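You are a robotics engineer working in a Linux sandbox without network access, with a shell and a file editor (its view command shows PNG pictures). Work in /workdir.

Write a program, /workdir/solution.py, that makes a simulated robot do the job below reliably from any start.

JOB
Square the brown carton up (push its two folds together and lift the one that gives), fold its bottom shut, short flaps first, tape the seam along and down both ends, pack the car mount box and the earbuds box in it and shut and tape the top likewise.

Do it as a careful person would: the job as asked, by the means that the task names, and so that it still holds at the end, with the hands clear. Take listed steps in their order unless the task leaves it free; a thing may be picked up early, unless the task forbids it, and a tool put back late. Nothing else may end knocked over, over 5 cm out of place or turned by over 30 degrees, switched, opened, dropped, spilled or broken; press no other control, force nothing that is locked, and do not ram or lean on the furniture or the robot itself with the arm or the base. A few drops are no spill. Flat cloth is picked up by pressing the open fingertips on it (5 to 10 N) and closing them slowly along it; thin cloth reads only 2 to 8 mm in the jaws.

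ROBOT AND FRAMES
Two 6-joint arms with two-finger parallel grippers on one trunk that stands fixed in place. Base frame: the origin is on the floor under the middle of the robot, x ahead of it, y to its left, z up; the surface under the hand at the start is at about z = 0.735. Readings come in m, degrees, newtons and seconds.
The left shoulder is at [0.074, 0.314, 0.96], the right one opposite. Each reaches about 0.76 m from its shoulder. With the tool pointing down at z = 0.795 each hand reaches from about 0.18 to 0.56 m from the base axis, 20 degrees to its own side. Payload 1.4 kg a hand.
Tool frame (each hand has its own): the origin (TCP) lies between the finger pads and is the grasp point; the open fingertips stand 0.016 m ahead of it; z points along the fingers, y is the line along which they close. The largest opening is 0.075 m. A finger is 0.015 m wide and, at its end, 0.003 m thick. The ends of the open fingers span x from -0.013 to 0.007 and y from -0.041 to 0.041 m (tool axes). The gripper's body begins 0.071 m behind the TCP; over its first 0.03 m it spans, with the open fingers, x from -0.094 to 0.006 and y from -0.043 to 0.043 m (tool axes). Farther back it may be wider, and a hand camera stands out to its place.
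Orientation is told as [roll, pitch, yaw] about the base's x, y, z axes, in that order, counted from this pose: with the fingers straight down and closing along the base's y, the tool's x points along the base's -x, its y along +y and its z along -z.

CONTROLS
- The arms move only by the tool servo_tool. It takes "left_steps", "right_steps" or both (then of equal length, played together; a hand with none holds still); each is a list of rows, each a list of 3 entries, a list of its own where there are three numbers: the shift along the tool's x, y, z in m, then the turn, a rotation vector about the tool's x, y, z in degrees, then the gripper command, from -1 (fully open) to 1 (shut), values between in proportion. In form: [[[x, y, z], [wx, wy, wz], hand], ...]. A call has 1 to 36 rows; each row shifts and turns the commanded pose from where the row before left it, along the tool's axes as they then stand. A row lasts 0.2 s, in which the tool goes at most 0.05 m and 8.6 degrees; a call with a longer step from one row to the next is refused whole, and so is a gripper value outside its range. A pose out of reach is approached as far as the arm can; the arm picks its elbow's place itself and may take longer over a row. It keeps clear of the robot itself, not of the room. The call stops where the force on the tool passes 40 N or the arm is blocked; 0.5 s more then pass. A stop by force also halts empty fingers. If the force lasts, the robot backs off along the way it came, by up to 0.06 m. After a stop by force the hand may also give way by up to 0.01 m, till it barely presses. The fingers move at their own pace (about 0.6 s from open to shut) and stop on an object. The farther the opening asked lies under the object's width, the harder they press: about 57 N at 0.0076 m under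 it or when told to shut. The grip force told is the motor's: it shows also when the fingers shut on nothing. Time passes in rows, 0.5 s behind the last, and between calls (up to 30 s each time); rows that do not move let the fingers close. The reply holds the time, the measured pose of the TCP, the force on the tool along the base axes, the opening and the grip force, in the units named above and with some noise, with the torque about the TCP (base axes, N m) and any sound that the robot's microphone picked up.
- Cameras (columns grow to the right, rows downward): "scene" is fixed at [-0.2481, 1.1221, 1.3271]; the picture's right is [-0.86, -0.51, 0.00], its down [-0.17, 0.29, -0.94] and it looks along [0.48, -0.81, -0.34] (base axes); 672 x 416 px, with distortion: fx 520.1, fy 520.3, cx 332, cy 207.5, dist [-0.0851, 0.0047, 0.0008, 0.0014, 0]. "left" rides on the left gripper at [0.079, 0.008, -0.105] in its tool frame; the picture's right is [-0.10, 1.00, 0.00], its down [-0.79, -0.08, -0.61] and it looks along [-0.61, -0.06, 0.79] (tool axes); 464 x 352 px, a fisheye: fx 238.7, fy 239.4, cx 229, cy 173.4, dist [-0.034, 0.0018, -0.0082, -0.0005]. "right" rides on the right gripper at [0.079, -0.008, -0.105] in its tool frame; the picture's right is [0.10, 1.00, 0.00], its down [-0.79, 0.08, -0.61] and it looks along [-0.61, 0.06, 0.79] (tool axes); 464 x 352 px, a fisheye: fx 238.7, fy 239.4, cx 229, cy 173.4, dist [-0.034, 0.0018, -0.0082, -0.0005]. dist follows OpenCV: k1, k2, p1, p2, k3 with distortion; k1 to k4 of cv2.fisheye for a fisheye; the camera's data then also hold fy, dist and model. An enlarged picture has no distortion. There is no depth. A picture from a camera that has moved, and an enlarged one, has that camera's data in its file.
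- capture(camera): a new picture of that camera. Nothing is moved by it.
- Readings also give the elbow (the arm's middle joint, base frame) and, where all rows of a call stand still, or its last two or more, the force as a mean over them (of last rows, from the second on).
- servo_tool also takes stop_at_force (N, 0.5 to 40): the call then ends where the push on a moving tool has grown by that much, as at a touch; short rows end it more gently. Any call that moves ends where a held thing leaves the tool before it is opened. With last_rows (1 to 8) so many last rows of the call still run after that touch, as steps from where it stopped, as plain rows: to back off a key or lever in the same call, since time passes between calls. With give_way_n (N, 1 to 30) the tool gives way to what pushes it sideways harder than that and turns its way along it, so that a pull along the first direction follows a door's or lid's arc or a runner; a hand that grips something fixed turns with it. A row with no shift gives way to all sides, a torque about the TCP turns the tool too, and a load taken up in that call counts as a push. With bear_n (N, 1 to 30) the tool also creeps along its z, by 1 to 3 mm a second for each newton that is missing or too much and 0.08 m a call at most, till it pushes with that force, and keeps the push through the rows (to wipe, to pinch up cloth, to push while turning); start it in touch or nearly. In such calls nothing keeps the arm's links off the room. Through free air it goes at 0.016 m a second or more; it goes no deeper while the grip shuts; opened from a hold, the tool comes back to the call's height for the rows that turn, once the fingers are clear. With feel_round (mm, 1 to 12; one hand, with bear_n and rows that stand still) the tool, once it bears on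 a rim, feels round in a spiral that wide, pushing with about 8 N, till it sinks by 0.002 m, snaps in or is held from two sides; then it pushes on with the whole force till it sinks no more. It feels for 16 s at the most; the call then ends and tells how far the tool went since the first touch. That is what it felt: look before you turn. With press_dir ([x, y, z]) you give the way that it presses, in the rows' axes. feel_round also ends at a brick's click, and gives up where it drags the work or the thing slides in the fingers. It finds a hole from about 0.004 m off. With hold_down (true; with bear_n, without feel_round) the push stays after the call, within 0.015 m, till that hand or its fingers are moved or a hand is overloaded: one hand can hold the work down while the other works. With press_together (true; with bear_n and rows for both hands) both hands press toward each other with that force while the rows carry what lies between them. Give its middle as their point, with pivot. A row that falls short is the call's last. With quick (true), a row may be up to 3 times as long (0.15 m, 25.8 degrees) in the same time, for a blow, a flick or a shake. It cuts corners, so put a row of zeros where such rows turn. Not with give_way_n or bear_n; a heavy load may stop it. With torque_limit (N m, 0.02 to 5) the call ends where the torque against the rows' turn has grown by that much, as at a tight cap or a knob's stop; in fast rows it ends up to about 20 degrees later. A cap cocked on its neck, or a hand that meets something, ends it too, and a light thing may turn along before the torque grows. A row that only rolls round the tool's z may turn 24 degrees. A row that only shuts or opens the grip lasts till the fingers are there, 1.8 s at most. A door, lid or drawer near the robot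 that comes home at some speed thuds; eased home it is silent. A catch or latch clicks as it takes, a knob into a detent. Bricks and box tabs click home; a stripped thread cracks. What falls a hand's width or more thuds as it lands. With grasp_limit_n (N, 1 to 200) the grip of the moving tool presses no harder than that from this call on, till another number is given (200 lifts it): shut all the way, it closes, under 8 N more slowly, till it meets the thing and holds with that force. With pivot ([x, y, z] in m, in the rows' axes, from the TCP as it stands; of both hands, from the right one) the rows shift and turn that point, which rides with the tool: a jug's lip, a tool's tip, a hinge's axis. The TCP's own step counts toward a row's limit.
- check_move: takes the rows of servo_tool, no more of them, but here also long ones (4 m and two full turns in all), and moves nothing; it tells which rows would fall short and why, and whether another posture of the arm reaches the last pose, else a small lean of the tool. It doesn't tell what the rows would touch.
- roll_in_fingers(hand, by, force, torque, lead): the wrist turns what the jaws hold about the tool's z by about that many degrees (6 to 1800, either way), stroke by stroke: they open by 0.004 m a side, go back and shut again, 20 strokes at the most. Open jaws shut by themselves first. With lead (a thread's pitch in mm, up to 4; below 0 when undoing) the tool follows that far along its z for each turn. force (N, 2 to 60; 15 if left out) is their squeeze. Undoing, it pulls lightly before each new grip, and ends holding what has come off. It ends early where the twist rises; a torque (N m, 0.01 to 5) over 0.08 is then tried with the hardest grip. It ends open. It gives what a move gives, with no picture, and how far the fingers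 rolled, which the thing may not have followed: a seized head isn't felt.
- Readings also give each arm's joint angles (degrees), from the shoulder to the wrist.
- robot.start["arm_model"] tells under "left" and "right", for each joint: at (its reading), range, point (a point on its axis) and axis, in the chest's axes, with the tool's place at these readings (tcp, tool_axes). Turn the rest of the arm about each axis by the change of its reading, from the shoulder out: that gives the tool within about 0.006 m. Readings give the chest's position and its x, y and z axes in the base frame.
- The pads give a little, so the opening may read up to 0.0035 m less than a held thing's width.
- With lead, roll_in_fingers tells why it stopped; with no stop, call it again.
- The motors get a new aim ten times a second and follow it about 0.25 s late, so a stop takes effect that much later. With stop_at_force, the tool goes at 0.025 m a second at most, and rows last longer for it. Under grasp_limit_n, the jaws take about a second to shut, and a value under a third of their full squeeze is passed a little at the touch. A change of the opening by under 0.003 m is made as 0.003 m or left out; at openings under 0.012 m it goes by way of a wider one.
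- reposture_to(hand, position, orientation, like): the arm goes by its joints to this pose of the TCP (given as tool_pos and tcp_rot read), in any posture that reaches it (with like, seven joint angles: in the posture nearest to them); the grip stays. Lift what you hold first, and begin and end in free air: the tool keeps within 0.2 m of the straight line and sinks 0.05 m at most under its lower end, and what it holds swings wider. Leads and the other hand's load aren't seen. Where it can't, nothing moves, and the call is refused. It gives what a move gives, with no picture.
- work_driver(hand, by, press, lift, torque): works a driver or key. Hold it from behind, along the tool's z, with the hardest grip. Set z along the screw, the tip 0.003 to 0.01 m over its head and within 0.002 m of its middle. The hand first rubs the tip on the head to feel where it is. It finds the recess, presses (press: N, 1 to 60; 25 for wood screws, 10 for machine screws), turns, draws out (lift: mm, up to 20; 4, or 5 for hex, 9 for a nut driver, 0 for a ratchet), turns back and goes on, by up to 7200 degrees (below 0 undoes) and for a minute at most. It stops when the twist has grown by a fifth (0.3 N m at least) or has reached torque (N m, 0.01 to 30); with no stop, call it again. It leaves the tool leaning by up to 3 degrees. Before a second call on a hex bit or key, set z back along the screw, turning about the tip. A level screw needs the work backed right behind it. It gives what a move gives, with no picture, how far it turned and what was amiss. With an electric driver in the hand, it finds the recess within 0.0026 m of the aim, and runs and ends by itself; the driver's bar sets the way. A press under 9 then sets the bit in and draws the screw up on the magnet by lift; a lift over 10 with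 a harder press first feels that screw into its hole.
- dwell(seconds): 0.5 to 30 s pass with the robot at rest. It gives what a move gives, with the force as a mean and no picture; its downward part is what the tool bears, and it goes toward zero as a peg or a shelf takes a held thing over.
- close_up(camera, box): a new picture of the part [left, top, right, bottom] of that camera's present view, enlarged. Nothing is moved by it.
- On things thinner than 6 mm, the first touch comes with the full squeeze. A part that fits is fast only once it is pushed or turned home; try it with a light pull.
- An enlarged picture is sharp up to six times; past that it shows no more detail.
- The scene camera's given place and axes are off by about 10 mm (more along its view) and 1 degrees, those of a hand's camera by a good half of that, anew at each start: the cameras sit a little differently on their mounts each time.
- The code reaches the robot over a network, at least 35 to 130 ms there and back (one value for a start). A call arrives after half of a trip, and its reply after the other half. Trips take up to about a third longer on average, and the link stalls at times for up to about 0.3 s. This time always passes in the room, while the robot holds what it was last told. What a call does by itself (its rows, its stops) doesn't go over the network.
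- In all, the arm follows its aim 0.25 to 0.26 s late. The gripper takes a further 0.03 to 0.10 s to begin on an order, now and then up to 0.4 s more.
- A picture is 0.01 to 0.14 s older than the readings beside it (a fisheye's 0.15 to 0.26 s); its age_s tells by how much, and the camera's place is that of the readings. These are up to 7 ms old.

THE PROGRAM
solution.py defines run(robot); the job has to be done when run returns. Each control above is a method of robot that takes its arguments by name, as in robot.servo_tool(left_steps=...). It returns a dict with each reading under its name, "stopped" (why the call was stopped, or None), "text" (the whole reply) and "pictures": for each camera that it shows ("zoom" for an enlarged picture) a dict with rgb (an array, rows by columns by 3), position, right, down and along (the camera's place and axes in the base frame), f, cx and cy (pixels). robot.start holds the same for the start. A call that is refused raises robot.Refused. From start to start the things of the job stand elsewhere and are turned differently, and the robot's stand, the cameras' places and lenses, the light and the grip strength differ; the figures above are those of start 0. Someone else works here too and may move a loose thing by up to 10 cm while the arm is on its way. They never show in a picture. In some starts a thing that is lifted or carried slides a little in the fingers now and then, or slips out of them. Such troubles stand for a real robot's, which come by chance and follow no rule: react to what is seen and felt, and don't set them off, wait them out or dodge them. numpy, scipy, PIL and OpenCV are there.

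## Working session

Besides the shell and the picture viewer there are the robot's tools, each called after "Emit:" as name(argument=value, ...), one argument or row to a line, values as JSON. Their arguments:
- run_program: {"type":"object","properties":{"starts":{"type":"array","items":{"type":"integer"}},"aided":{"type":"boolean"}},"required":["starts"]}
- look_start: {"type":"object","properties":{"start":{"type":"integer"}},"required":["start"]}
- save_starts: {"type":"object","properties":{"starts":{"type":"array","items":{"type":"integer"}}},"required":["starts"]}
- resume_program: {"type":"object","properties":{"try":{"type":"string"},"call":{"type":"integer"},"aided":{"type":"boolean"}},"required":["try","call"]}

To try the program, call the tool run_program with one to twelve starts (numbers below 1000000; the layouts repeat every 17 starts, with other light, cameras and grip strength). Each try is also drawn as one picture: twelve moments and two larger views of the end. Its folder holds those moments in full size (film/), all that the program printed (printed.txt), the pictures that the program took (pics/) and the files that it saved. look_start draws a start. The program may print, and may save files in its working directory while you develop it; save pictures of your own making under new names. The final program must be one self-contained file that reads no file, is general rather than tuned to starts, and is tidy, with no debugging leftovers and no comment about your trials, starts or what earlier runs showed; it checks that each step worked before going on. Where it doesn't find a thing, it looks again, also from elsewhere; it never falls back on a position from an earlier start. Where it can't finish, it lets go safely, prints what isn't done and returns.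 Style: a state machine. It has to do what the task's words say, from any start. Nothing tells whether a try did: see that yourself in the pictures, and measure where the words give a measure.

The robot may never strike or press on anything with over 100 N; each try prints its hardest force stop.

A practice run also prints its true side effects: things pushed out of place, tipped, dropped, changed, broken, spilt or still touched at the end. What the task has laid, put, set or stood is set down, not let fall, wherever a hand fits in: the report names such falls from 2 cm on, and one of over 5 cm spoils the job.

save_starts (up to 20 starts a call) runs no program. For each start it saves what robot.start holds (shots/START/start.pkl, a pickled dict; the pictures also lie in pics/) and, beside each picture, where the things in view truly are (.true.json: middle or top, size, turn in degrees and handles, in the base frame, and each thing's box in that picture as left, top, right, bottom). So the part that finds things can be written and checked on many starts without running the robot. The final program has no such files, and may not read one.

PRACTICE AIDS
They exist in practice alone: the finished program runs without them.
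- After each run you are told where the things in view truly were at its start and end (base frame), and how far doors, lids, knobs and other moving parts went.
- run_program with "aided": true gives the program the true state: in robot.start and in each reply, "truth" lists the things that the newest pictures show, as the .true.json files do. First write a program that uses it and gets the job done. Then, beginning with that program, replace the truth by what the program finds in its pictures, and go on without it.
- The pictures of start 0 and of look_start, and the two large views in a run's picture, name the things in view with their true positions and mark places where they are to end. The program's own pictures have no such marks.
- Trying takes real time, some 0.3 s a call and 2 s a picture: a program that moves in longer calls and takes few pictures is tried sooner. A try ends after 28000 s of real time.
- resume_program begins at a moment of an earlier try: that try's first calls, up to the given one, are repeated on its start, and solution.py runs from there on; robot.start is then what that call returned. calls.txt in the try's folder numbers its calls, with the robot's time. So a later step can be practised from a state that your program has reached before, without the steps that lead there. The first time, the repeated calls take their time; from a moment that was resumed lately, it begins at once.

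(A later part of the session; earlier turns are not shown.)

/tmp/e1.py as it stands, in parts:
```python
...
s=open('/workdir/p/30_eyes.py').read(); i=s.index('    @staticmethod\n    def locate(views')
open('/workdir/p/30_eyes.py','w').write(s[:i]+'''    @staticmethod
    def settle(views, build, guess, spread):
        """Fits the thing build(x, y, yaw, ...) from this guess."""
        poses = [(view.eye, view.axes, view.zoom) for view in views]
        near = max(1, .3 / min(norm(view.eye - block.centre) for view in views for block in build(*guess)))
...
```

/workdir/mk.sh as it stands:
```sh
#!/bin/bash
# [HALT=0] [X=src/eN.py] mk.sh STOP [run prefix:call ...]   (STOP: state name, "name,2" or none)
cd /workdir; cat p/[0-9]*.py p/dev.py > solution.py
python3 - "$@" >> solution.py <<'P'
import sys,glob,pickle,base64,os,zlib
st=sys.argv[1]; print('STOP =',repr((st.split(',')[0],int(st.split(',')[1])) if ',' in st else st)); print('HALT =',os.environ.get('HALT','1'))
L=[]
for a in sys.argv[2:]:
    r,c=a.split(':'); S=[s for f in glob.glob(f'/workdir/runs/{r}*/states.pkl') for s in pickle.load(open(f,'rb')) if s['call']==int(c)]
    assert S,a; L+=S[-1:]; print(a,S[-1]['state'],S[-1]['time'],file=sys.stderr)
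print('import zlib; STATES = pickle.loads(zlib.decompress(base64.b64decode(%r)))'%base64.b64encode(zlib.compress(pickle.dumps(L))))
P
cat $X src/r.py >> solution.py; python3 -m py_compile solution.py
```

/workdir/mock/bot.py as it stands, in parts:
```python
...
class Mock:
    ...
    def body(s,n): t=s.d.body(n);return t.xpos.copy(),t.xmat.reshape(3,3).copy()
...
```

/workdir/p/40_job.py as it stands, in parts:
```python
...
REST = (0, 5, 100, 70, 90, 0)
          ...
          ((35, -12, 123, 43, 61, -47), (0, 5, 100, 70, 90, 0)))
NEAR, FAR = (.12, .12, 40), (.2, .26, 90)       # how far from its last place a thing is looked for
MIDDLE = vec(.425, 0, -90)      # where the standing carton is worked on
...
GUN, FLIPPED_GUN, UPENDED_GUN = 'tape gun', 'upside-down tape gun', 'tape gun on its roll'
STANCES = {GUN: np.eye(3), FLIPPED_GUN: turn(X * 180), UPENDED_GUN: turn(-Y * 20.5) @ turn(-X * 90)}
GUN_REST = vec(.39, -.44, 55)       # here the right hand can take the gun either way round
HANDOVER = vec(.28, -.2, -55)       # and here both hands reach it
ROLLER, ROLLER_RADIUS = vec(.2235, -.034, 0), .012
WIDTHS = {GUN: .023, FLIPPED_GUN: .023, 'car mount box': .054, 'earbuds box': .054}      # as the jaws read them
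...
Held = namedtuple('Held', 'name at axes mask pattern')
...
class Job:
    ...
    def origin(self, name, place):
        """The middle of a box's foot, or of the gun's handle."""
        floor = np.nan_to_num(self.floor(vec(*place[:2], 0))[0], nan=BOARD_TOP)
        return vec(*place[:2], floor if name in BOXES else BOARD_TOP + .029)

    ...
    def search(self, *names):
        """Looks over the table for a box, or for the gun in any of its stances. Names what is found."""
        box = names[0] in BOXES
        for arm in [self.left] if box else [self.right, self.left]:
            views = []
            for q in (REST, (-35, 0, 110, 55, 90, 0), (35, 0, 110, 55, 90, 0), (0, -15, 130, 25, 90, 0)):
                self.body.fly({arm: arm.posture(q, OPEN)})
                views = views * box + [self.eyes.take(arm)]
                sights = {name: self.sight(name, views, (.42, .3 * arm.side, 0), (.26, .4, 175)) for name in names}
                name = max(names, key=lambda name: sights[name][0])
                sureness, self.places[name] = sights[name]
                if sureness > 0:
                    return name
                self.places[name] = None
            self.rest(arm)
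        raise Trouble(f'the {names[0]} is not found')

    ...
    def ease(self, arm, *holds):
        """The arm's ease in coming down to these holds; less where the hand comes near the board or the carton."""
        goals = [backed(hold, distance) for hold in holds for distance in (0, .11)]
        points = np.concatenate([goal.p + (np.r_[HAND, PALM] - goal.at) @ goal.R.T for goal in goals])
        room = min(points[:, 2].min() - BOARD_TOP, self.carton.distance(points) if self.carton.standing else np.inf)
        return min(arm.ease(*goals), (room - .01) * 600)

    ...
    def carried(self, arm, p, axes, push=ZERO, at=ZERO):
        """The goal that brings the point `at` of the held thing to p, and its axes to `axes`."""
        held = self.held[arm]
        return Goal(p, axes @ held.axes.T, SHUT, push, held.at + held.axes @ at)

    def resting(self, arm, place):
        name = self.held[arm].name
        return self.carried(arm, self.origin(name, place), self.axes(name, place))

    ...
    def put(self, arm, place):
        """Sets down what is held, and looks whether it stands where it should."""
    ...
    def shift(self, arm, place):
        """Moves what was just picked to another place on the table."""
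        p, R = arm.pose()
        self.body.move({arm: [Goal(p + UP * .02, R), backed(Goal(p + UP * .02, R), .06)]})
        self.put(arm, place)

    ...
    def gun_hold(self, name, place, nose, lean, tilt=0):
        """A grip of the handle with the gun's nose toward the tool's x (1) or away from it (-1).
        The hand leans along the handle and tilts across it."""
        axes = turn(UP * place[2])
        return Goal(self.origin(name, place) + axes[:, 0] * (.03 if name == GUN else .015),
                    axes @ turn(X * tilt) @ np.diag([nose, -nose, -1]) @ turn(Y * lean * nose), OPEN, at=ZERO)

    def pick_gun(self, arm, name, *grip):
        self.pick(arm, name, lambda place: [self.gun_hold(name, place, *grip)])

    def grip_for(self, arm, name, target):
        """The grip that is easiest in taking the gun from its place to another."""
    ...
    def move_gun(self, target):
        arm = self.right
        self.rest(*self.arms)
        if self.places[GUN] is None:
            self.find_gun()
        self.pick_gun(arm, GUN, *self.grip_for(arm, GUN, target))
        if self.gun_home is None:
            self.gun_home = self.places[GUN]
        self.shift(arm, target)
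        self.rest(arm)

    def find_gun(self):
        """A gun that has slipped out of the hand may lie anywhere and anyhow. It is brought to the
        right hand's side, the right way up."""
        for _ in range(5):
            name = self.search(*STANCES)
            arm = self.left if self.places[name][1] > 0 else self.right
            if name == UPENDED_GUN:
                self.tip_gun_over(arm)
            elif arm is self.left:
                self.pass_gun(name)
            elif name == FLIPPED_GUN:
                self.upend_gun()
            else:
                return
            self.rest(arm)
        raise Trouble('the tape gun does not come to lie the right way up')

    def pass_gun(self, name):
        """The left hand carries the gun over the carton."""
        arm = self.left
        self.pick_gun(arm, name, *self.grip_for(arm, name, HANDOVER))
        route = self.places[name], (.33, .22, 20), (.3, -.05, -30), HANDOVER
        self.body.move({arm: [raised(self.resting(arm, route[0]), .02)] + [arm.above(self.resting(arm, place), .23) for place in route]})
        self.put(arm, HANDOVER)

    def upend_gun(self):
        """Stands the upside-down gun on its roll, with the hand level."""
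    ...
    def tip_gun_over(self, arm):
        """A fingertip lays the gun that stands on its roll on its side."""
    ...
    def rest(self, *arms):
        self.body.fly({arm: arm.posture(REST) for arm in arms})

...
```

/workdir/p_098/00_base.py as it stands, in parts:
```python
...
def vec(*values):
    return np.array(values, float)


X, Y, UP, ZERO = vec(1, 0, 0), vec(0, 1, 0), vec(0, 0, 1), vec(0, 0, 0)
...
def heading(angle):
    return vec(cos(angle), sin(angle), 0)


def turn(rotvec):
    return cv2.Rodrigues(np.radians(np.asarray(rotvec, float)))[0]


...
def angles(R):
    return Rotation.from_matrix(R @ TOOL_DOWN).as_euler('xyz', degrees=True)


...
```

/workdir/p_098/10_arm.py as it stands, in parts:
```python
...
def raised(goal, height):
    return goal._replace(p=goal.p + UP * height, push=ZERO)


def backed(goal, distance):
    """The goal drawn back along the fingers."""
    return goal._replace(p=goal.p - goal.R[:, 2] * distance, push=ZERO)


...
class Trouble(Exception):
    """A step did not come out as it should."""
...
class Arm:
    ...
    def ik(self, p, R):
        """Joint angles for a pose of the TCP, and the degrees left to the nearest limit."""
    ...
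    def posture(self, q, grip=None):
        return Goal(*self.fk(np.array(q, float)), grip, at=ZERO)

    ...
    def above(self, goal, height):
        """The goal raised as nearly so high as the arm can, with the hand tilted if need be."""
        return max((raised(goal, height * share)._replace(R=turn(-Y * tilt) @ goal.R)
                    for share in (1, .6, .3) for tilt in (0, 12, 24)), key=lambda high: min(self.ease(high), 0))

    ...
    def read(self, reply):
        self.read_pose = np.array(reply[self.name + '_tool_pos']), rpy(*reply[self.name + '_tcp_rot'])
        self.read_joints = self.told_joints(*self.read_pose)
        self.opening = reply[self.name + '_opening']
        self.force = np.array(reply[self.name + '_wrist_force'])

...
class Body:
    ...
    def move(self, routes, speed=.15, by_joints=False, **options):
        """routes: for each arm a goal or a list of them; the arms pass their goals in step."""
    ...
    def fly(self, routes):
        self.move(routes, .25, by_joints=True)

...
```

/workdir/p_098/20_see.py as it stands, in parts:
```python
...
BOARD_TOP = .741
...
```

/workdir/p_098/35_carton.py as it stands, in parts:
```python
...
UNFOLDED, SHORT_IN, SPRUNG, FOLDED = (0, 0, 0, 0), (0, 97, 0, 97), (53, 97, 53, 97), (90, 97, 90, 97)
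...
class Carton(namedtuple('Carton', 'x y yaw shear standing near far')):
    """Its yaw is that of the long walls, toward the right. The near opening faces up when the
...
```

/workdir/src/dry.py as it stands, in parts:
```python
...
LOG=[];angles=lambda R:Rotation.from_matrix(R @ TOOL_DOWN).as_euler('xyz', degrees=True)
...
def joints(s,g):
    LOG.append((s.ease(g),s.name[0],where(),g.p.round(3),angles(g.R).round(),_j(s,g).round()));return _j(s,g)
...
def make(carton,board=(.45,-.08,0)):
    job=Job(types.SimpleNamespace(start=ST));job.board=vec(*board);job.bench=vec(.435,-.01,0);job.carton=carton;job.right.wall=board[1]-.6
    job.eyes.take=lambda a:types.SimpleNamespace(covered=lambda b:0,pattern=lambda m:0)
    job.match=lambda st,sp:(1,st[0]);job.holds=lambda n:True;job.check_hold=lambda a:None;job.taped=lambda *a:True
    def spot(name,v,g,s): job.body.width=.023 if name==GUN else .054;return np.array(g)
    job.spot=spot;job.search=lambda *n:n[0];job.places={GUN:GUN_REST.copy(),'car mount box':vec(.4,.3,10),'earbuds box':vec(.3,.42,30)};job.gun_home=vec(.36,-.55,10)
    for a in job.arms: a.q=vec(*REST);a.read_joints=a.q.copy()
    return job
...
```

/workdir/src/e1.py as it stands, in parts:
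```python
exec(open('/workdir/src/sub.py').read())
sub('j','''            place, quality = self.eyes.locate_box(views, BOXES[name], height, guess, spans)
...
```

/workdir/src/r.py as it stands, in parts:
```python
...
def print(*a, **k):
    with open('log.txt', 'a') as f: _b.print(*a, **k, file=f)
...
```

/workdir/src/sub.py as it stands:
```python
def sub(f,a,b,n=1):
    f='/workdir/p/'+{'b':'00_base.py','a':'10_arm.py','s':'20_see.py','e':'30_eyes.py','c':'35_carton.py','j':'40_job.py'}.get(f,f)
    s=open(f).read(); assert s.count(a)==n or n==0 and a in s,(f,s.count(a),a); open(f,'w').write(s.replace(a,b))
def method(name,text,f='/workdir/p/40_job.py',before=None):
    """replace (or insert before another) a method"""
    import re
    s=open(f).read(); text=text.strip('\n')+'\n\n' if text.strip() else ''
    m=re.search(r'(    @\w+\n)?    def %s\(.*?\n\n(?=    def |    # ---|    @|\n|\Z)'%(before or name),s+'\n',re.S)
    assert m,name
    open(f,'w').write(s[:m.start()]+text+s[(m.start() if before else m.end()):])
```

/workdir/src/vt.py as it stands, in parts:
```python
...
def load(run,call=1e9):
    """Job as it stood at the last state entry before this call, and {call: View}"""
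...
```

```bash
cd /workdir && cat > /tmp/t.py <<'EOF'
exec(open('/workdir/src/dry.py').read())
job=make(Carton(.42,.0,-90,90,True,FOLDED,UNFOLDED),(.485,-.085,0))
a=job.left; r=job.right; n=FLIPPED_GUN
for x,y,yaw in itertools.product((.22,.25,.28),(-.1,-.13,-.16,-.19),(-50,-65,-80)):
    P=vec(x,y,yaw)
    L=[max(job.ease(a,job.gun_hold(n,P,-1,l,t)) for t in (0,-12)) for l in (0,10,20,30)]
    Rr=[max(job.ease(r,job.gun_hold(n,P,no,l,0)) for l in (0,10,20,30)) for no in (1,-1)]
    c=vec(x,y,0)+heading(yaw)*.12
    if L[1]>-3: print(P,np.round(L),np.round(Rr),c[:2])
EOF
python3 /tmp/t.py
```

```text
[  0.22  -0.1  -65.  ] [-2.  1. -2. -7.] [-10.  -2.] [ 0.271 -0.209]
[  0.22  -0.1  -80.  ] [3. 3. 5. 7.] [-10.  -2.] [ 0.241 -0.218]
[  0.22  -0.13 -65.  ] [-16.   3.  -2.  -7.] [-10.  -2.] [ 0.271 -0.239]
[  0.22  -0.13 -80.  ] [-17.   5.   6.   8.] [-10.   3.] [ 0.241 -0.248]
[  0.22  -0.16 -65.  ] [-36.   3.  -2.  -7.] [-10.  -2.] [ 0.271 -0.269]
[  0.22  -0.16 -80.  ] [-38.   9.   9.   9.] [-10.   3.] [ 0.241 -0.278]
[  0.22  -0.19 -65.  ] [-57.   0.  -2.  -7.] [-10.  -2.] [ 0.271 -0.299]
[  0.25  -0.1  -65.  ] [-1. -1. -2. -1.] [-7. -1.] [ 0.301 -0.209]
[  0.25  -0.1  -80.  ] [5. 5. 5. 5.] [2. 3.] [ 0.271 -0.218]
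[  0.25  -0.13 -50.  ] [-13.  -0.  -5.  -6.] [-10.   0.] [ 0.327 -0.222]
[  0.25  -0.13 -65.  ] [-26.   6.   6.   6.] [-7.  6.] [ 0.301 -0.239]
[  0.25  -0.13 -80.  ] [-25.   8.   8.   8.] [2. 8.] [ 0.271 -0.248]
[  0.25  -0.16 -50.  ] [-32.  -0.  -1.  -4.] [-10.   6.] [ 0.327 -0.252]
[  0.25  -0.16 -65.  ] [-47.  12.   9.   7.] [-7. 14.] [ 0.301 -0.269]
[  0.25  -0.16 -80.  ] [-46.  14.  11.  11.] [ 2. 16.] [ 0.271 -0.278]
[  0.25  -0.19 -50.  ] [-52.   4.   1.  -4.] [-10.   6.] [ 0.327 -0.282]
[  0.28  -0.16 -50.  ] [-45.  -2.  -1.  -2.] [-1. -1.] [ 0.357 -0.252]
[  0.28  -0.16 -65.  ] [-57.  -1.  -3.  -2.] [-2.  8.] [ 0.331 -0.269]
[  0.28  -0.16 -80.  ] [-56.  -1.  -2.  -6.] [-6. 18.] [ 0.301 -0.278]
```

```bash
cd /workdir && cat > /tmp/t.py <<'EOF'
exec(open('/workdir/src/dry.py').read())
job=make(Carton(.42,.0,-90,90,True,FOLDED,UNFOLDED),(.485,-.085,0))
a=job.left; r=job.right; n=FLIPPED_GUN
for P in (vec(.26,-.165,-75),vec(.28,-.17,-75),vec(.30,-.17,-75),GUN_REST,vec(.42,-.33,-100),vec(.45,-.33,-112),vec(.45,-.33,-90)):
    L=[max(job.ease(a,job.gun_hold(n,P,-1,l,t)) for t in (0,-12)) for l in (0,10,20,30)]
    h=job.gun_hold(n,P,1,20)
    print(P,np.round(L),'%.0f'%job.ease(r,h),r.ik(h.p,h.R)[0].round(),[round(job.ease(r,job.gun_hold(n,P,-1,l,0))) for l in (10,20,30)])
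axes=job.axes(n,P); o=job.origin(n,P)
job.held[r]=Held(n,h.R.T@(o-h.p),h.R.T@axes,0,0)
st=job.carried(r, vec(.55, -.37, BOARD_TOP + .097), turn(UP * -112) @ turn(Y * 10) @ turn(-X * 90))
print(r.joints(st).round(),r.ease(st),r.ease(backed(st,.06)),st.R.round(2))
EOF
python3 /tmp/t.py
```

```text
[  0.26   -0.165 -75.   ] [-54.   5.   7.   7.] 2 [ 50.  29. 129.  33. 106. -53.] [11, -1, -12]
[  0.28  -0.17 -75.  ] [-64. -17.  -0.  -3.] -3 [ 47.  31. 127.  33. 107. -57.] [8, 0, -8]
[  0.3   -0.17 -75.  ] [-71. -23.  -2.  -6.] -6 [ 44.  32. 124.  34. 107. -60.] [8, -2, -6]
[ 0.39 -0.44 55.  ] [-200. -230. -271. -316.] 24 [-36.  37. 114.  30.  70.  89.] [33, 34, 26]
[   0.42   -0.33 -100.  ] [-256. -204. -167. -134.] 24 [  8.  43. 103.  41. 109. -71.] [24, 16, 7]
[   0.45   -0.33 -112.  ] [-262. -220. -187. -161.] 13 [  6.  52.  86.  52. 108. -60.] [12, 4, -4]
[  0.45  -0.33 -90.  ] [-278. -220. -180. -144.] 24 [  8.  44. 100.  39. 110. -82.] [28, 27, 8]
[  9.  58. 118. -81. 140. -76.] 7.213554044668001 1.844943689082072 [[-0.66  0.07  0.75]
 [-0.73  0.16 -0.66]
 [-0.16 -0.98 -0.06]]
```

```bash
cd /workdir && cat > /tmp/ed.py <<'EOF'
exec(open('/workdir/src/sub.py').read())
sub('j',"HANDOVER = vec(.28, -.2, -55)       # and here both hands reach it\n","")
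method('pass_gun', '''
    def pass_gun(self, name):
        """The left hand carries the gun over the carton, to where both hands reach it."""
        arm, target = self.left, vec(max(.26, self.board[0] - .25), -.165, -72)
        self.pick_gun(arm, name, *self.grip_for(arm, name, target))
        route = self.places[name], (.33, .22, 20), (.3, -.05, -35), target
        self.body.move({arm: [raised(self.resting(arm, route[0]), .02)] + [arm.above(self.resting(arm, place), .23) for place in route]})
        self.put(arm, target)
''')
sub('j','''        arm = self.right
        self.pick_gun(arm, FLIPPED_GUN, 1, 20)
''','''        arm, handy = self.right, vec(.42, -.33, -100)
        self.pick_gun(arm, FLIPPED_GUN, *self.grip_for(arm, FLIPPED_GUN, handy))
        self.shift(arm, handy)
        self.rest(arm)
        self.pick_gun(arm, FLIPPED_GUN, 1, 20)
''')
EOF
python3 /tmp/ed.py && cat > /tmp/t.py <<'EOF'
exec(open('/workdir/src/dry.py').read())
job=make(Carton(.408,.025,-85,90,True,FOLDED,UNFOLDED),(.485,-.085,0))
n=FLIPPED_GUN; job.places[n]=vec(.434,.257,73.5)
def spot(name,v,g,s): job.body.width=.023;return np.array(g)
job.spot=spot
print(job.grip_for(job.left,n,vec(.26,-.165,-72)))
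job.pass_gun(n)
import itertools
for k,g in itertools.groupby(LOG,key=lambda l:l[2]): print(min(g,key=lambda l:l[0]))
del LOG[:]
job.upend_gun()
for k,g in itertools.groupby(LOG,key=lambda l:l[2]): print(min(g,key=lambda l:l[0]))
EOF
python3 /tmp/t.py
```

```text
(-1, 10, 0)
(np.float64(30.853807420386858), 'l', 'approach:197', array([0.433, 0.253, 0.878]), array([  0., -10.,  73.]), array([  5.,  26.,  95.,  57., 100.,  78.]))
(np.float64(41.52614780034335), 'l', 'pick:208', array([0.436, 0.265, 0.807]), array([ -0., -10.,  74.]), array([  3.,  32., 102.,  43., 100.,  76.]))
(np.float64(3.742792841222581), 'l', 'pass_gun:332', array([0.434, 0.257, 1.   ]), array([  0., -10.,  73.]), array([  2.,  25.,  68.,  84., 100.,  75.]))
(np.float64(11.030338813519165), 'l', 'put:261', array([ 0.256, -0.153,  0.839]), array([  0., -10., -72.]), array([67., 65., 37., 69., 89., -5.]))
(np.float64(8.280212729836986), 'l', 'let_go:252', array([ 0.26 , -0.165,  0.79 ]), array([  0., -10., -72.]), array([67., 72., 34., 64., 89., -5.]))
(np.float64(8.280212729837185), 'l', 'let_go:253', array([ 0.26 , -0.165,  0.79 ]), array([  0., -10., -72.]), array([67., 72., 34., 64., 89., -5.]))
(np.float64(11.26360626044351), 'l', 'let_go:255', array([ 0.26 , -0.165,  0.77 ]), array([  0., -10., -72.]), array([67., 72., 37., 61., 89., -5.]))
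(np.float64(5.398202526155028), 'l', 'put:263', array([ 0.254, -0.147,  0.878]), array([ -0., -10., -72.]), array([67., 63., 31., 76., 89., -5.]))
(np.float64(14.168063327326863), 'r', 'approach:197', array([ 0.259, -0.161,  0.878]), array([ -0., -10., -72.]), array([ 32.,  -2., 129.,  55., 100., 104.]))
(np.float64(17.160452128014214), 'r', 'pick:208', array([ 0.263, -0.173,  0.807]), array([ -0., -10., -72.]), array([ 29.,   7., 139.,  36., 100., 101.]))
(np.float64(16.238952510166357), 'r', 'shift:271', array([ 0.262, -0.172,  0.833]), array([  0., -10., -72.]), array([ 30.,   1., 134.,  47., 100., 102.]))
(np.float64(16.238952510166357), 'r', 'put:261', array([ 0.257, -0.155,  0.849]), array([  0., -10., -72.]), array([ 30.,   1., 134.,  47., 100., 102.]))
(np.float64(25.467288386813422), 'r', 'let_go:252', array([ 0.422, -0.318,  0.839]), array([  -0.,  -10., -100.]), array([ -8.,  26., 105.,  50., 100.,  93.]))
(np.float64(27.43150633735894), 'r', 'let_go:253', array([ 0.42, -0.33,  0.77]), array([   0.,  -10., -100.]), array([ -9.,  34., 110.,  36., 100.,  91.]))
(np.float64(27.43150633735894), 'r', 'let_go:255', array([ 0.42, -0.33,  0.77]), array([   0.,  -10., -100.]), array([ -9.,  34., 110.,  36., 100.,  91.]))
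(np.float64(24.347251240551017), 'r', 'put:263', array([ 0.423, -0.311,  0.878]), array([   0.,  -10., -100.]), array([ -6.,  23.,  99.,  58., 100.,  94.]))
(np.float64(18.0), 'r', 'rest:360', array([ 0.332, -0.3  ,  0.974]), array([ 0., -5.,  0.]), array([  0.,   5., 100.,  70.,  90.,  -0.]))
(np.float64(24.91907869764546), 'r', 'approach:197', array([ 0.424, -0.308,  0.873]), array([ 0., 20., 80.]), array([ 13.,  34.,  91.,  63., 108., -66.]))
(np.float64(39.9807421836465), 'r', 'pick:208', array([ 0.42 , -0.332,  0.806]), array([-0., 20., 80.]), array([ 10.,  39., 100.,  48., 109., -69.]))
(np.float64(29.18437832690654), 'r', 'upend_gun:343', array([ 0.42, -0.33,  0.87]), array([-0., 20., 80.]), array([  8.,  31.,  97.,  59., 109., -71.]))
(np.float64(16.006496493890836), 'r', 'upend_gun:344', array([ 0.55 , -0.37 ,  0.898]), array([-87.,  -9.,  48.]), array([  9.,  45., 122., -72., 140., -76.]))
(np.float64(9.849827788838923), 'r', 'let_go:252', array([ 0.55 , -0.37 ,  0.858]), array([-87.,  -9.,  48.]), array([  9.,  54., 120., -78., 140., -76.]))
(np.float64(7.213554044668015), 'r', 'let_go:253', array([ 0.55 , -0.37 ,  0.838]), array([-87.,  -9.,  48.]), array([  9.,  58., 118., -81., 140., -76.]))
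(np.float64(7.213554044668015), 'r', 'let_go:255', array([ 0.55 , -0.37 ,  0.838]), array([-87.,  -9.,  48.]), array([  9.,  58., 118., -81., 140., -76.]))
(np.float64(1.8449436890820863), 'r', 'upend_gun:347', array([ 0.505, -0.33 ,  0.842]), array([-87.,  -9.,  48.]), array([ 16.,  55., 128., -86., 148., -75.]))
```

```bash
cd /workdir && HALT=1 ./mk.sh none 096_start34:323 096_start12:372 096_start20:299
```

```text
096_start34:323 return_gun 776.3
096_start12:372 pack 664.4
096_start20:299 tape 474.4
```

Emit:
resume_program(
  try="runs/096_start34",
  call=323,
  aided=true,
)

```text
start 34: the program ran to its end; ended at 880 s after 23 calls; force stops 0; side effects: tape gun is still touched; picture: runs/100_start34/film.png
truly, at the start (base frame, m): brown carton middle [0.435, -0.01, 0.743], turned -90.0 degrees; car mount box middle [0.335, 0.272, 0.765], turned -138.0 degrees; brown carton inside top [0.39, -0.01, 0.819], turned -90.0 degrees; earbuds box middle [0.555, 0.281, 0.757], turned 176.0 degrees; red tape gun middle [0.479, -0.436, 0.77], turned 10.0 degrees; brown carton right bottom flap middle [0.35, -0.196, 0.745], turned to -0.0 degrees (shut 90.0, open 0.0); brown carton back bottom flap middle [0.346, -0.16, 0.752], turned to 0.0 degrees (shut 90.0, open 0.0); short pink lead middle [0.519, 0.688, 0.737]; brown carton back wall middle [0.435, -0.16, 0.752], turned to 178.0 degrees (shut 90.0, open 0.0); short blue lead middle [0.519, 0.773, 0.737]; narrow pink plug middle [0.602, 0.669, 0.739], turned -90.0 degrees; brown carton back top flap middle [0.524, -0.16, 0.752], turned to 0.0 degrees (shut 90.0, open 0.0); wide pink plug middle [0.601, 0.709, 0.739], turned -90.0 degrees; short white lead middle [0.519,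 0.858, 0.737]; packing board middle [0.485, -0.085, 0.738], turned -90.0 degrees
truly, at the end (base frame, m): brown carton middle [0.331, 0.018, 0.867], turned -85.0 degrees; car mount box middle [0.331, 0.276, 0.765], turned -90.0 degrees; brown carton inside top [0.408, 0.025, 0.912], turned -85.0 degrees; earbuds box middle [0.555, 0.281, 0.757], turned 176.0 degrees; red tape gun middle [0.254, -0.239, 0.83], turned -72.0 degrees; brown carton front top flap middle [0.332, 0.018, 0.779], turned to 0.7 degrees (shut 90.0, open 0.0); brown carton front bottom flap middle [0.369, 0.022, 0.918], turned to 90.8 degrees (shut 90.0, open 0.0); packing board middle [0.485, -0.085, 0.738], turned -90.0 degrees; brown carton back bottom flap middle [0.446, 0.031, 0.918], turned to 90.7 degrees (shut 90.0, open 0.0); brown carton back wall middle [0.484, 0.035, 0.867], turned to 89.2 degrees (shut 90.0, open 0.0); brown carton left bottom flap middle [0.402, 0.1, 0.908], turned to 99.2 degrees (shut 90.0, open 0.0); brown carton back top flap middle [0.483, 0.035, 0.779], turned to 1.0 degrees (shut 90.0, open 0.0); brown carton left wall middle [0.398, 0.138, 0.867], turned to 90.8 degrees (shut 90.0, open 0.0); brown carton left top flap middle [0.398, 0.137, 0.783], turned to 1.0 degrees (shut 90.0, open 0.0)
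truly, parts that move: brown carton right bottom flap turns from 90 (shut) to 0 (open) degrees: -0 at the start, -0 to 99.9 on the way, 99.9 at the end; brown carton back bottom flap turns from 90 (shut) to 0 (open) degrees: 0 at the start, 0 to 90.7 on the way, 90.7 at the end; brown carton back wall turns from 90 (shut) to 0 (open) degrees: 178 at the start, 89.2 to 178 on the way, 89.2 at the end; brown carton back top flap turns from 90 (shut) to 0 (open) degrees: 0 at the start, 0 to 1 on the way, 1 at the end; brown carton left wall turns from 90 (shut) to 0 (open) degrees: 90.8 at the start, 90.8 to 90.8 on the way, 90.8 at the end; brown carton left bottom flap turns from 90 (shut) to 0 (open) degrees: 99.2 at the start, 99.2 to 99.2 on the way, 99.2 at the end; brown carton right wall turns from 90 (shut) to 0 (open) degrees: 90.8 at the start, 90.8 to 90.8 on the way, 90.8 at the end; brown carton left top flap turns from 90 (shut) to 0 (open) degrees: 1 at the start, 1 to 1 on the way, 1 at the end
```

```bash
cd /workdir; grep -v " -0.60 " runs/100_start34/log.txt | cut -c1-170 | head -80
```

```text
== return_gun t=776 call 323
  spot #335 upside-down tape gun 0.17 [ 0.436  0.261 72.929] ([0.429, 0.259, 0.762], 76.0)
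  spot #337 upside-down tape gun 0.25 [ 0.437  0.257 73.805] ([0.429, 0.259, 0.762], 76.0)
  spot #339 upside-down tape gun 0.28 [ 0.437  0.258 74.008] ([0.429, 0.259, 0.762], 76.0)
  spot #341 upside-down tape gun 0.11 [ 0.435  0.258 73.935] ([0.429, 0.259, 0.762], 76.0)
TEXT 880.2 ['left hand out of reach, approached as far as the arm can: row 4 (row 4: the arm would meet the other arm; short by 0.004 m and 1.0 degrees)', 'the left forea
TROUBLE t=880 call 346 a pose was out of reach
```

```bash
cd /workdir && grep -h TEXT runs/100_start34/log.txt runs/096_start*/log.txt | cut -c1-420; cat > /tmp/ed.py <<'EOF'
exec(open('/workdir/src/sub.py').read())
sub('j','''-.165, -72)
''','''-.165, -72)
        self.body.fly({self.right: self.right.posture((-50, 0, 110, 55, 90, 0))})
''')
EOF
python3 /tmp/ed.py; HALT=1 ./mk.sh none 096_start34:323 096_start12:372 096_start20:299
```

```text
TEXT 880.2 ['left hand out of reach, approached as far as the arm can: row 4 (row 4: the arm would meet the other arm; short by 0.004 m and 1.0 degrees)', 'the left forearm leant on something, up to 6 N']
TEXT 576.2 ['the left forearm leant on something, up to 5 N']
TEXT 1026.0 ["right hand out of reach, approached as far as the arm can: row 1 (row 1: the arm can't take that pose from this posture; short by 0.0 m and 3.0 degrees)"]
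TEXT 800.0 ["right hand out of reach, approached as far as the arm can: row 1 (row 1: the arm can't take that pose from this posture; short by 0.0 m and 3.0 degrees)"]096_start34:323 return_gun 776.3
096_start12:372 pack 664.4
096_start20:299 tape 474.4
```

Emit:
resume_program(
  try="runs/096_start34",
  call=323,
  aided=true,
)

```text
start 34: the program ran to its end; ended at 1024 s after 49 calls; force stops 0; side effects: none; picture: runs/101_start34/film.png
truly, at the start (base frame, m): brown carton middle [0.435, -0.01, 0.743], turned -90.0 degrees; car mount box middle [0.335, 0.272, 0.765], turned -138.0 degrees; brown carton inside top [0.39, -0.01, 0.819], turned -90.0 degrees; earbuds box middle [0.555, 0.281, 0.757], turned 176.0 degrees; red tape gun middle [0.479, -0.436, 0.77], turned 10.0 degrees; brown carton right bottom flap middle [0.35, -0.196, 0.745], turned to -0.0 degrees (shut 90.0, open 0.0); brown carton back bottom flap middle [0.346, -0.16, 0.752], turned to 0.0 degrees (shut 90.0, open 0.0); short pink lead middle [0.519, 0.688, 0.737]; brown carton back wall middle [0.435, -0.16, 0.752], turned to 178.0 degrees (shut 90.0, open 0.0); short blue lead middle [0.519, 0.773, 0.737]; narrow pink plug middle [0.602, 0.669, 0.739], turned -90.0 degrees; brown carton back top flap middle [0.524, -0.16, 0.752], turned to 0.0 degrees (shut 90.0, open 0.0); wide pink plug middle [0.601, 0.709, 0.739], turned -90.0 degrees; short white lead middle [0.519, 0.858, 0.737]; packing board middle [0.485, -0.085, 0.738], turned -90.0 degrees
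truly, at the end (base frame, m): brown carton middle [0.396, 0.086, 0.867], turned -81.0 degrees; car mount box middle [0.331, 0.276, 0.765], turned -90.0 degrees; brown carton inside top [0.472, 0.098, 0.912], turned -81.0 degrees; earbuds box middle [0.555, 0.281, 0.757], turned 176.0 degrees; brown carton left wall middle [0.454, 0.21, 0.867], turned to 90.8 degrees (shut 90.0, open 0.0); brown carton left bottom flap middle [0.461, 0.173, 0.908], turned to 99.1 degrees (shut 90.0, open 0.0); red tape gun middle [0.267, -0.247, 0.768], turned -72.0 degrees; brown carton front bottom flap middle [0.434, 0.092, 0.918], turned to 90.8 degrees (shut 90.0, open 0.0); brown carton left top flap middle [0.454, 0.209, 0.783], turned to 1.0 degrees (shut 90.0, open 0.0); brown carton back bottom flap middle [0.51, 0.107, 0.918], turned to 90.7 degrees (shut 90.0, open 0.0); brown carton front top flap middle [0.396, 0.086, 0.779], turned to 0.1 degrees (shut 90.0, open 0.0); brown carton back wall middle [0.548, 0.113, 0.867], turned to 89.2 degrees (shut 90.0, open 0.0); brown carton right bottom flap middle [0.483, 0.026, 0.908], turned to 99.9 degrees (shut 90.0, open 0.0); brown carton right wall middle [0.49, -0.011, 0.867], turned to 90.8 degrees (shut 90.0, open 0.0); brown carton back top flap middle [0.547, 0.113, 0.779], turned to 1.4 degrees (shut 90.0, open 0.0); packing board middle [0.485, -0.085, 0.738], turned -90.0 degrees
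truly, parts that move: brown carton right bottom flap turns from 90 (shut) to 0 (open) degrees: -0 at the start, -0 to 99.9 on the way, 99.9 at the end; brown carton back bottom flap turns from 90 (shut) to 0 (open) degrees: 0 at the start, 0 to 90.7 on the way, 90.7 at the end; brown carton back wall turns from 90 (shut) to 0 (open) degrees: 178 at the start, 89.2 to 178 on the way, 89.2 at the end; brown carton back top flap turns from 90 (shut) to 0 (open) degrees: 0 at the start, 0 to 1.4 on the way, 1.4 at the end; brown carton left wall turns from 90 (shut) to 0 (open) degrees: 90.8 at the start, 90.8 to 90.8 on the way, 90.8 at the end; brown carton left bottom flap turns from 90 (shut) to 0 (open) degrees: 99.2 at the start, 99.1 to 99.2 on the way, 99.1 at the end; brown carton right wall turns from 90 (shut) to 0 (open) degrees: 90.8 at the start, 90.8 to 90.8 on the way, 90.8 at the end; brown carton left top flap turns from 90 (shut) to 0 (open) degrees: 1 at the start, 1 to 1 on the way, 1 at the end
```

```bash
cd /workdir; grep -v " -0.60 " runs/101_start34/log.txt | cut -c1-170 | head -80
```

```text
== return_gun t=776 call 323
  spot #335 upside-down tape gun 0.17 [ 0.436  0.261 72.953] ([0.429, 0.259, 0.762], 76.0)
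  spot #338 upside-down tape gun 0.30 [ 0.438  0.257 74.062] ([0.429, 0.259, 0.762], 76.0)
  spot #340 upside-down tape gun 0.29 [ 0.437  0.258 74.142] ([0.429, 0.259, 0.762], 76.0)
  spot #342 upside-down tape gun 0.14 [ 0.438  0.256 75.681] ([0.429, 0.259, 0.762], 76.0)
  spot #353 upside-down tape gun 0.20 [  0.263  -0.175 -73.928] ([0.254, -0.153, 0.761], -72.0)
  spot #356 upside-down tape gun -0.01 [  0.259  -0.167 -71.495] ([0.254, -0.153, 0.761], -72.0)
  spot #358 tape gun -0.35 [  0.26   -0.318 145.422] ([0.254, -0.153, 0.761], -72.0)
  spot #358 tape gun on its roll -0.20 [  0.261  -0.327 165.526] ([0.254, -0.153, 0.761], -72.0)
  spot #360 tape gun on its roll -0.28 [  0.269  -0.21  -84.128] ([0.254, -0.153, 0.761], -72.0)
TROUBLE t=1024 call 372 the tape gun is not found
```

```bash
cd /workdir && cat > /tmp/t.py <<'EOF'
import pickle,cv2,numpy as np
S=pickle.load(open('runs/101_start34/shots.pkl','rb'))
ims=[cv2.putText(cv2.imdecode(s['png'],1)[...,::-1].copy(),str(s['call']),(5,20),0,.7,(0,0,255),2) for s in S if s['call'] in (353,356,358,360,362,326)]
cv2.imwrite('v/a.png',np.vstack([np.hstack(ims[:3]),np.hstack(ims[3:6])]))
EOF
python3 /tmp/t.py; sed -n '/def locate(/,/def calibrate/p' p/30_eyes.py
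```

```text
    def locate(self, views, build, guess, spread, spans):
        """Finds such a thing up to `spans` from the guess. Gives its numbers and the share of its
        edges that the views show."""
        def better(best, seed):
            return max(best, self.settle(views, build, np.r_[seed, guess[3:]], spread), key=lambda match: match.weight)

        places = grid(guess[:3], spans, (.01, .01, 10))
        score = coloured(views, build(0, 0, 0, *guess[3:]), places)
        best, seed = Match(0, 0, vec(*guess)), guess[:3]
        for count in range(40):
            best = better(best, seed)
            if best.share > (.88 if count < 12 else .55):
                break
            score[(abs(places - seed) < (.025, .025, 25)).all(1)] = -9
            seed = places[score.argmax()]
        for seed in grid(best.x[:3], *[(.015, .015, 8)] * 2):      # one edge may have been taken for the next
            if .4 < best.share < .75:
                best = better(best, seed)
        return best.x, best.share
```

View /workdir/v/a.png

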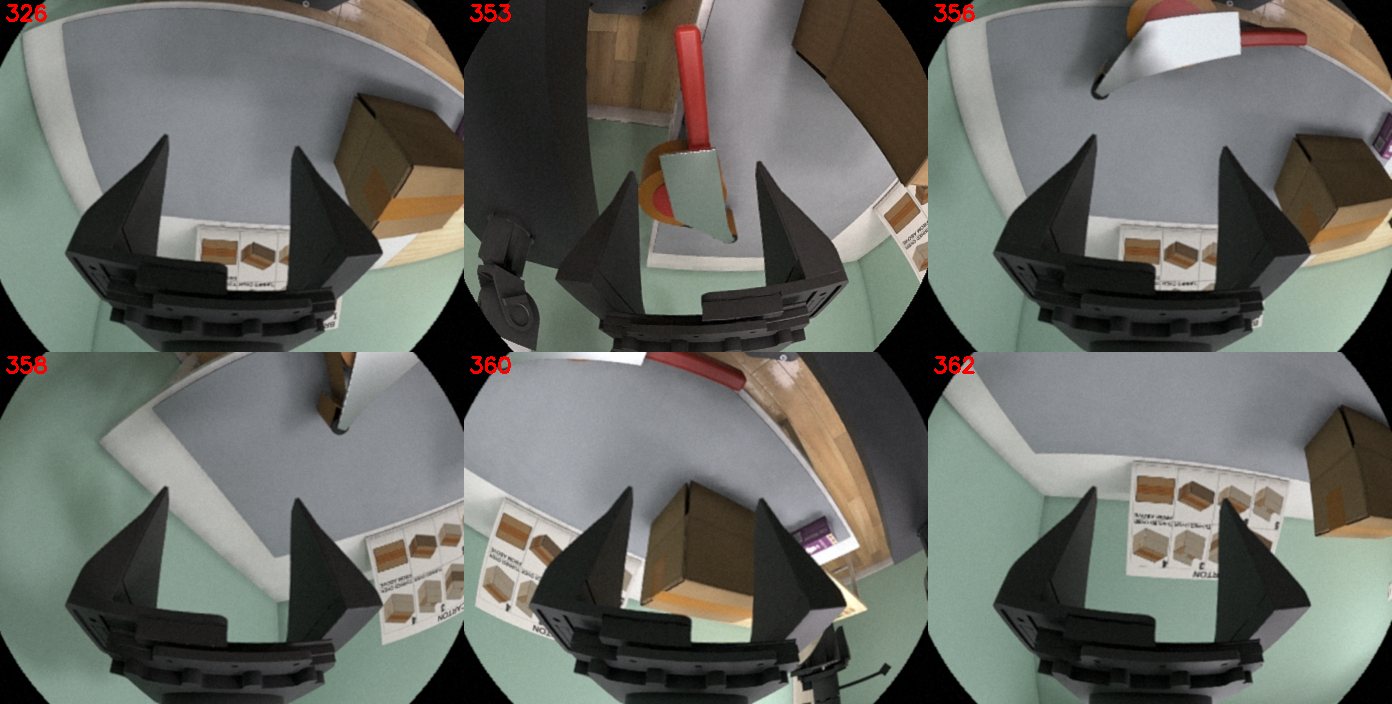

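```bash
cd /workdir && cat > /tmp/ed.py <<'EOF'
exec(open('/workdir/src/sub.py').read())
sub('j',"for q in (REST, (-35, 0, 110, 55, 90, 0), (35, 0, 110, 55, 90, 0), (0, -15, 130, 25, 90, 0)):","for q in SEARCH:")
sub('j',"NEAR, FAR = ","""SEARCH = (REST, (-35, 0, 110, 55, 90, 0), (35, 0, 110, 55, 90, 0), (0, -15, 130, 25, 90, 0),
          (20, 3, 104, 84, 90, 0), (-35, 3, 104, 84, 90, 0))
NEAR, FAR = """)
method('find_gun', '''
    def find_gun(self):
        """A gun that has slipped out of the hand may lie anywhere and anyhow. It is brought to the
        right hand's side, the right way up."""
        name = None
        for _ in range(5):
            name = name or self.search(*STANCES)
            arm = self.left if self.places[name][1] > 0 else self.right
            if name == UPENDED_GUN:
                name = self.tip_gun_over(arm)
            elif arm is self.left:
                self.pass_gun(name)
            elif name == FLIPPED_GUN:
                name = self.upend_gun()
            else:
                return
            self.rest(*self.arms)
        raise Trouble('the tape gun does not come to lie the right way up')
''')
sub('j','''        route = self.places[name], (.33, .22, 20), (.3, -.05, -35), target
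        self.body.move({arm: [raised(self.resting(arm, route[0]), .02)] + [arm.above(self.resting(arm, place), .23) for place in route]})
        self.put(arm, target)
''','''        route = [arm.above(self.resting(arm, place), .23)._replace(grip=None)
                 for place in (self.places[name], (.33, .22, 20), (.3, -.05, -35), target)]
        self.body.move({arm: [raised(self.resting(arm, self.places[name]), .02), *route]})
        self.put(arm, target)
        self.body.move({arm: route[:0:-1]})
''')
EOF
python3 /tmp/ed.py; HALT=1 ./mk.sh none 096_start34:323 096_start12:372 096_start20:299;  cat > /tmp/t.py <<'EOF'
exec(open('/workdir/src/dry.py').read())
job=make(Carton(.408,.025,-85,90,True,FOLDED,UNFOLDED),(.485,-.085,0))
for q in SEARCH:
    g=job.right.posture(q); print(g.p,angles(g.R).round(),job.right.ease(g))
EOF
python3 /tmp/t.py
```

```text
[ 0.332 -0.3    0.974] [ 0. -5.  0.] 18.0
[ 0.298 -0.467  0.953] [  0. -15. -35.] 33.00000000000003
[ 0.298 -0.133  0.953] [  0. -15.  35.] 33.0
[ 0.38  -0.3    0.953] [  0. -40.   0.] 45.0
[ 0.245 -0.233  0.982] [ 0. 11. 20.] 4.0
[ 0.221 -0.413  0.982] [  0.  11. -35.] 4.0096_start34:323 return_gun 776.3
096_start12:372 pack 664.4
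096_start20:299 tape 474.4
```

Emit:
resume_program(
  try="runs/096_start34",
  call=323,
  aided=true,
)

```text
start 34: the program ran to its end; ended at 1016 s after 74 calls; force stops 0; side effects: none; picture: runs/102_start34/film.png
truly, at the start (base frame, m): brown carton middle [0.435, -0.01, 0.743], turned -90.0 degrees; car mount box middle [0.335, 0.272, 0.765], turned -138.0 degrees; brown carton inside top [0.39, -0.01, 0.819], turned -90.0 degrees; earbuds box middle [0.555, 0.281, 0.757], turned 176.0 degrees; red tape gun middle [0.479, -0.436, 0.77], turned 10.0 degrees; brown carton right bottom flap middle [0.35, -0.196, 0.745], turned to -0.0 degrees (shut 90.0, open 0.0); brown carton back bottom flap middle [0.346, -0.16, 0.752], turned to 0.0 degrees (shut 90.0, open 0.0); short pink lead middle [0.519, 0.688, 0.737]; brown carton back wall middle [0.435, -0.16, 0.752], turned to 178.0 degrees (shut 90.0, open 0.0); short blue lead middle [0.519, 0.773, 0.737]; narrow pink plug middle [0.602, 0.669, 0.739], turned -90.0 degrees; brown carton back top flap middle [0.524, -0.16, 0.752], turned to 0.0 degrees (shut 90.0, open 0.0); wide pink plug middle [0.601, 0.709, 0.739], turned -90.0 degrees; short white lead middle [0.519, 0.858, 0.737]; packing board middle [0.485, -0.085, 0.738], turned -90.0 degrees
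truly, at the end (base frame, m): brown carton middle [0.331, 0.018, 0.867], turned -85.0 degrees; car mount box middle [0.331, 0.276, 0.765], turned -90.0 degrees; brown carton inside top [0.408, 0.025, 0.912], turned -85.0 degrees; earbuds box middle [0.555, 0.281, 0.757], turned 176.0 degrees; red tape gun middle [0.526, -0.404, 0.79], turned -110.0 degrees; brown carton left wall middle [0.398, 0.138, 0.867], turned to 90.8 degrees (shut 90.0, open 0.0); brown carton left bottom flap middle [0.402, 0.1, 0.908], turned to 99.2 degrees (shut 90.0, open 0.0); packing board middle [0.485, -0.085, 0.738], turned -90.0 degrees; brown carton right wall middle [0.418, -0.085, 0.867], turned to 90.8 degrees (shut 90.0, open 0.0); brown carton left top flap middle [0.398, 0.137, 0.783], turned to 1.0 degrees (shut 90.0, open 0.0); brown carton right top flap middle [0.418, -0.085, 0.783], turned to 0.1 degrees (shut 90.0, open 0.0); carton leaflet middle [0.836, -0.123, 0.868], turned -89.0 degrees; brown carton right bottom flap middle [0.414, -0.048, 0.908], turned to 99.9 degrees (shut 90.0, open 0.0); brown carton front bottom flap middle [0.369, 0.022, 0.918], turned to 90.8 degrees (shut 90.0, open 0.0); brown carton back bottom flap middle [0.446, 0.031, 0.918], turned to 90.7 degrees (shut 90.0, open 0.0); brown carton back wall middle [0.484, 0.035, 0.867], turned to 89.2 degrees (shut 90.0, open 0.0)
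truly, parts that move: brown carton right bottom flap turns from 90 (shut) to 0 (open) degrees: -0 at the start, -0 to 99.9 on the way, 99.9 at the end; brown carton back bottom flap turns from 90 (shut) to 0 (open) degrees: 0 at the start, 0 to 90.7 on the way, 90.7 at the end; brown carton back wall turns from 90 (shut) to 0 (open) degrees: 178 at the start, 89.2 to 178 on the way, 89.2 at the end; brown carton back top flap turns from 90 (shut) to 0 (open) degrees: 0 at the start, 0 to 1 on the way, 1 at the end; brown carton left wall turns from 90 (shut) to 0 (open) degrees: 90.8 at the start, 90.8 to 90.8 on the way, 90.8 at the end; brown carton left bottom flap turns from 90 (shut) to 0 (open) degrees: 99.2 at the start, 99.2 to 99.2 on the way, 99.2 at the end; brown carton right wall turns from 90 (shut) to 0 (open) degrees: 90.8 at the start, 90.8 to 90.8 on the way, 90.8 at the end; brown carton left top flap turns from 90 (shut) to 0 (open) degrees: 1 at the start, 1 to 1 on the way, 1 at the end
```

```bash
cd /workdir; grep -v " -0.60 " runs/102_start34/log.txt | cut -c1-170 | head -80
```

```text
== return_gun t=776 call 323
  spot #339 upside-down tape gun 0.15 [ 0.437  0.261 72.998] ([0.429, 0.259, 0.762], 76.0)
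  spot #342 upside-down tape gun 0.28 [ 0.438  0.258 73.812] ([0.429, 0.259, 0.762], 76.0)
  spot #344 upside-down tape gun 0.27 [ 0.436  0.257 74.1  ] ([0.429, 0.259, 0.762], 76.0)
  spot #346 upside-down tape gun 0.13 [ 0.439  0.256 75.539] ([0.429, 0.259, 0.762], 76.0)
  spot #357 upside-down tape gun 0.26 [  0.26   -0.175 -71.153] ([0.25, -0.151, 0.76], -69.0)
  spot #361 upside-down tape gun 0.30 [  0.259  -0.165 -71.   ] ([0.25, -0.151, 0.76], -69.0)
  spot #363 upside-down tape gun 0.25 [  0.259  -0.16  -70.714] ([0.25, -0.151, 0.76], -69.0)
  spot #365 upside-down tape gun 0.30 [  0.26   -0.16  -71.323] ([0.25, -0.151, 0.76], -69.0)
  spot #376 upside-down tape gun 0.30 [  0.416  -0.328 -98.783] ([0.411, -0.316, 0.762], -97.0)
  spot #379 upside-down tape gun 0.33 [  0.414  -0.331 -96.84 ] ([0.411, -0.316, 0.762], -97.0)
  spot #381 upside-down tape gun 0.21 [  0.413  -0.334 -97.145] ([0.411, -0.316, 0.762], -97.0)
  spot #383 upside-down tape gun 0.20 [  0.414  -0.333 -97.282] ([0.411, -0.316, 0.762], -97.0)
  spot #396 tape gun 0.14 [  0.567  -0.337 -84.617] ([0.559, -0.317, 0.773], -110.0)
  spot #396 upside-down tape gun -0.09 [  0.56   -0.34  -89.482] ([0.559, -0.317, 0.773], -110.0)
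!! reach right [ 0.563 -0.296  0.854] [  0. -40. -85.] [  9.  70.  27.  86. 130.  95.] 1.6
TROUBLE t=1016 call 397 the right hand is held up
```

```bash
cd /workdir && cat > /tmp/t.py <<'EOF'
import pickle,cv2,numpy as np
S=pickle.load(open('runs/102_start34/shots.pkl','rb'))
ims=[cv2.putText(cv2.imdecode(s['png'],1)[...,::-1].copy(),str(s['call']),(5,20),0,.7,(0,0,255),2) for s in S if s['call'] in (385,386,387,396)]
cv2.imwrite('v/a.png',cv2.resize(np.hstack(ims),None,fx=1.4,fy=1.4))
EOF
python3 /tmp/t.py; sed -n '/def settle(/,/def locate(/p' p/30_eyes.py; sed -n '/^def gun_blocks/,/^def /p;/^def coloured/,/^def /p' p/20_see.py; ./tr.sh 102_start34 386 398
```

```text
    def settle(views, build, guess, spread):
        """Fits the thing build(x, y, yaw, ...) from this guess."""
        poses = [(view.eye, view.axes, view.zoom) for view in views]
        near = max(1, .3 / min(norm(view.eye - block.centre) for view in views for block in build(*guess)))
        x, found = fit(views, lambda x: build(*x), lambda x: poses, guess, [.02, .02, 12, *spread],
                       np.int32(vec(13, 9, 6, 4, 4) * near))
        if coloured(views, build(0, 0, 0, *x[3:]), x[None, :3])[0] <= 0:
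            return Match(-np.inf, 0, x)
        return Match(*support(found, 2.5 * near)[::-1], x)

    def locate(self, views, build, guess, spread, spans):
def gun_blocks(handle, axes):
    """The axes run from the handle to the nose, toward the roll, and up when the gun lies as it should.
    Its side plate only shows when it lies upside down."""
    roll, flipped = handle + axes @ vec(.1205, .024, 0), bool(axes[2, 2] < -.5)
    return ([Block(handle, axes, half, 'red') for half in vec((.063, .0115, .011), (.063, .008, .0145))]
            + disc_blocks(roll, axes, .0525, .024, 'tape')
            + disc_blocks(roll + axes[:, 2] * (-.024 if flipped else .024), axes, .037, .001, 'red')
            + [Block(handle + axes @ vec(.104, .009, -.028), axes, vec(.06, .03, .001), 'table')] * flipped)


def stacked(blocks):
def coloured(views, blocks, places):
    """How well the pictures show the blocks' colours with the thing at each of these places."""
    owners, spots, _ = edge_points(blocks, max(block.half.max() for block in blocks) / 3)
    points, tints = placed(blocks, owners, spots * .85), np.array([COLOURS[block.colour] for block in blocks])
    bare = (tints[first_hit(blocks, UP * 9, points - UP * 9)[0]] == tints[owners]).all(1)
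    chosen = np.nonzero(bare)[0][np.linspace(0, bare.sum() - 1, 70).astype(int)]
    points, colours, scores = points[chosen], tints[owners[chosen]], []
    for some in np.array_split(places, len(places) // 5000 + 1):
        seen = [view.look_at(moved(points, some)) for view in views]
        scores.append(sum(((likeness(features, colours) - .3) * trusted).mean(1) for features, trusted in seen))
    return np.concatenate(scores) / len(views) / .7


def find_print(view, box, places, foot):
#387 upend_gun:1302 r n=4 p [.415 -.334 .873] err [1 -1 3] rot [-1 -0 0] F [2 1 -7] o .022 L27/4
#388 upend_gun:1303 r n=13 p [.549 -.37 .896] err [-1 -0 -2] rot [-0 1 0] F [1 -0 -3] o .022 L14/2
#389 let_go:1207 r n=2 p [.549 -.37 .855] err [-1 0 -3] rot [-1 1 0] F [-2 -2 -2] o .022 L20/3
#390 let_go:1208 r n=3 p [.55 -.37 .84] err [0 0 2] rot [-1 0 -0] F [-3 -0 -1] o .022 L14/2
#391 let_go:1210 r n=1 p [.55 -.37 .839] err [0 0 1] rot [-1 0 -0] F [-3 -1 5] o .022 L16/2
#392 let_go:1211 r n=4 p [.548 -.37 .831] err [-2 0 -7] rot [-1 2 -0] F [-1 0 0] o .075 L7/1
#393 upend_gun:1306 r n=19 p [.503 -.33 .963] err [-2 0 1] rot [0 -0 -0] F [1 -0 -1] o .075 L5/0
#394 rest:1319 l n=14 p [.341 .304 .971] err [-2 1 -2] rot [-0 1 0] F [0 -0 0] o .075 L2/0
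#394 rest:1319 r n=14 p [.329 -.305 .974] err [9 -2 -3] rot [-1 -2 1] F [2 1 -0] o .075 L4/1
#395 search:1118 r n=1 p [.32 -.303 .978] err [-0 0 2] rot [-0 0 0] F [0 1 -1] o .075 L4/1
#397 approach:1152 r n=13 p [.573 -.294 .841] err [10 2 -13] rot [0 -2 -0] F [7 1 -2] o .075 L8/1
```

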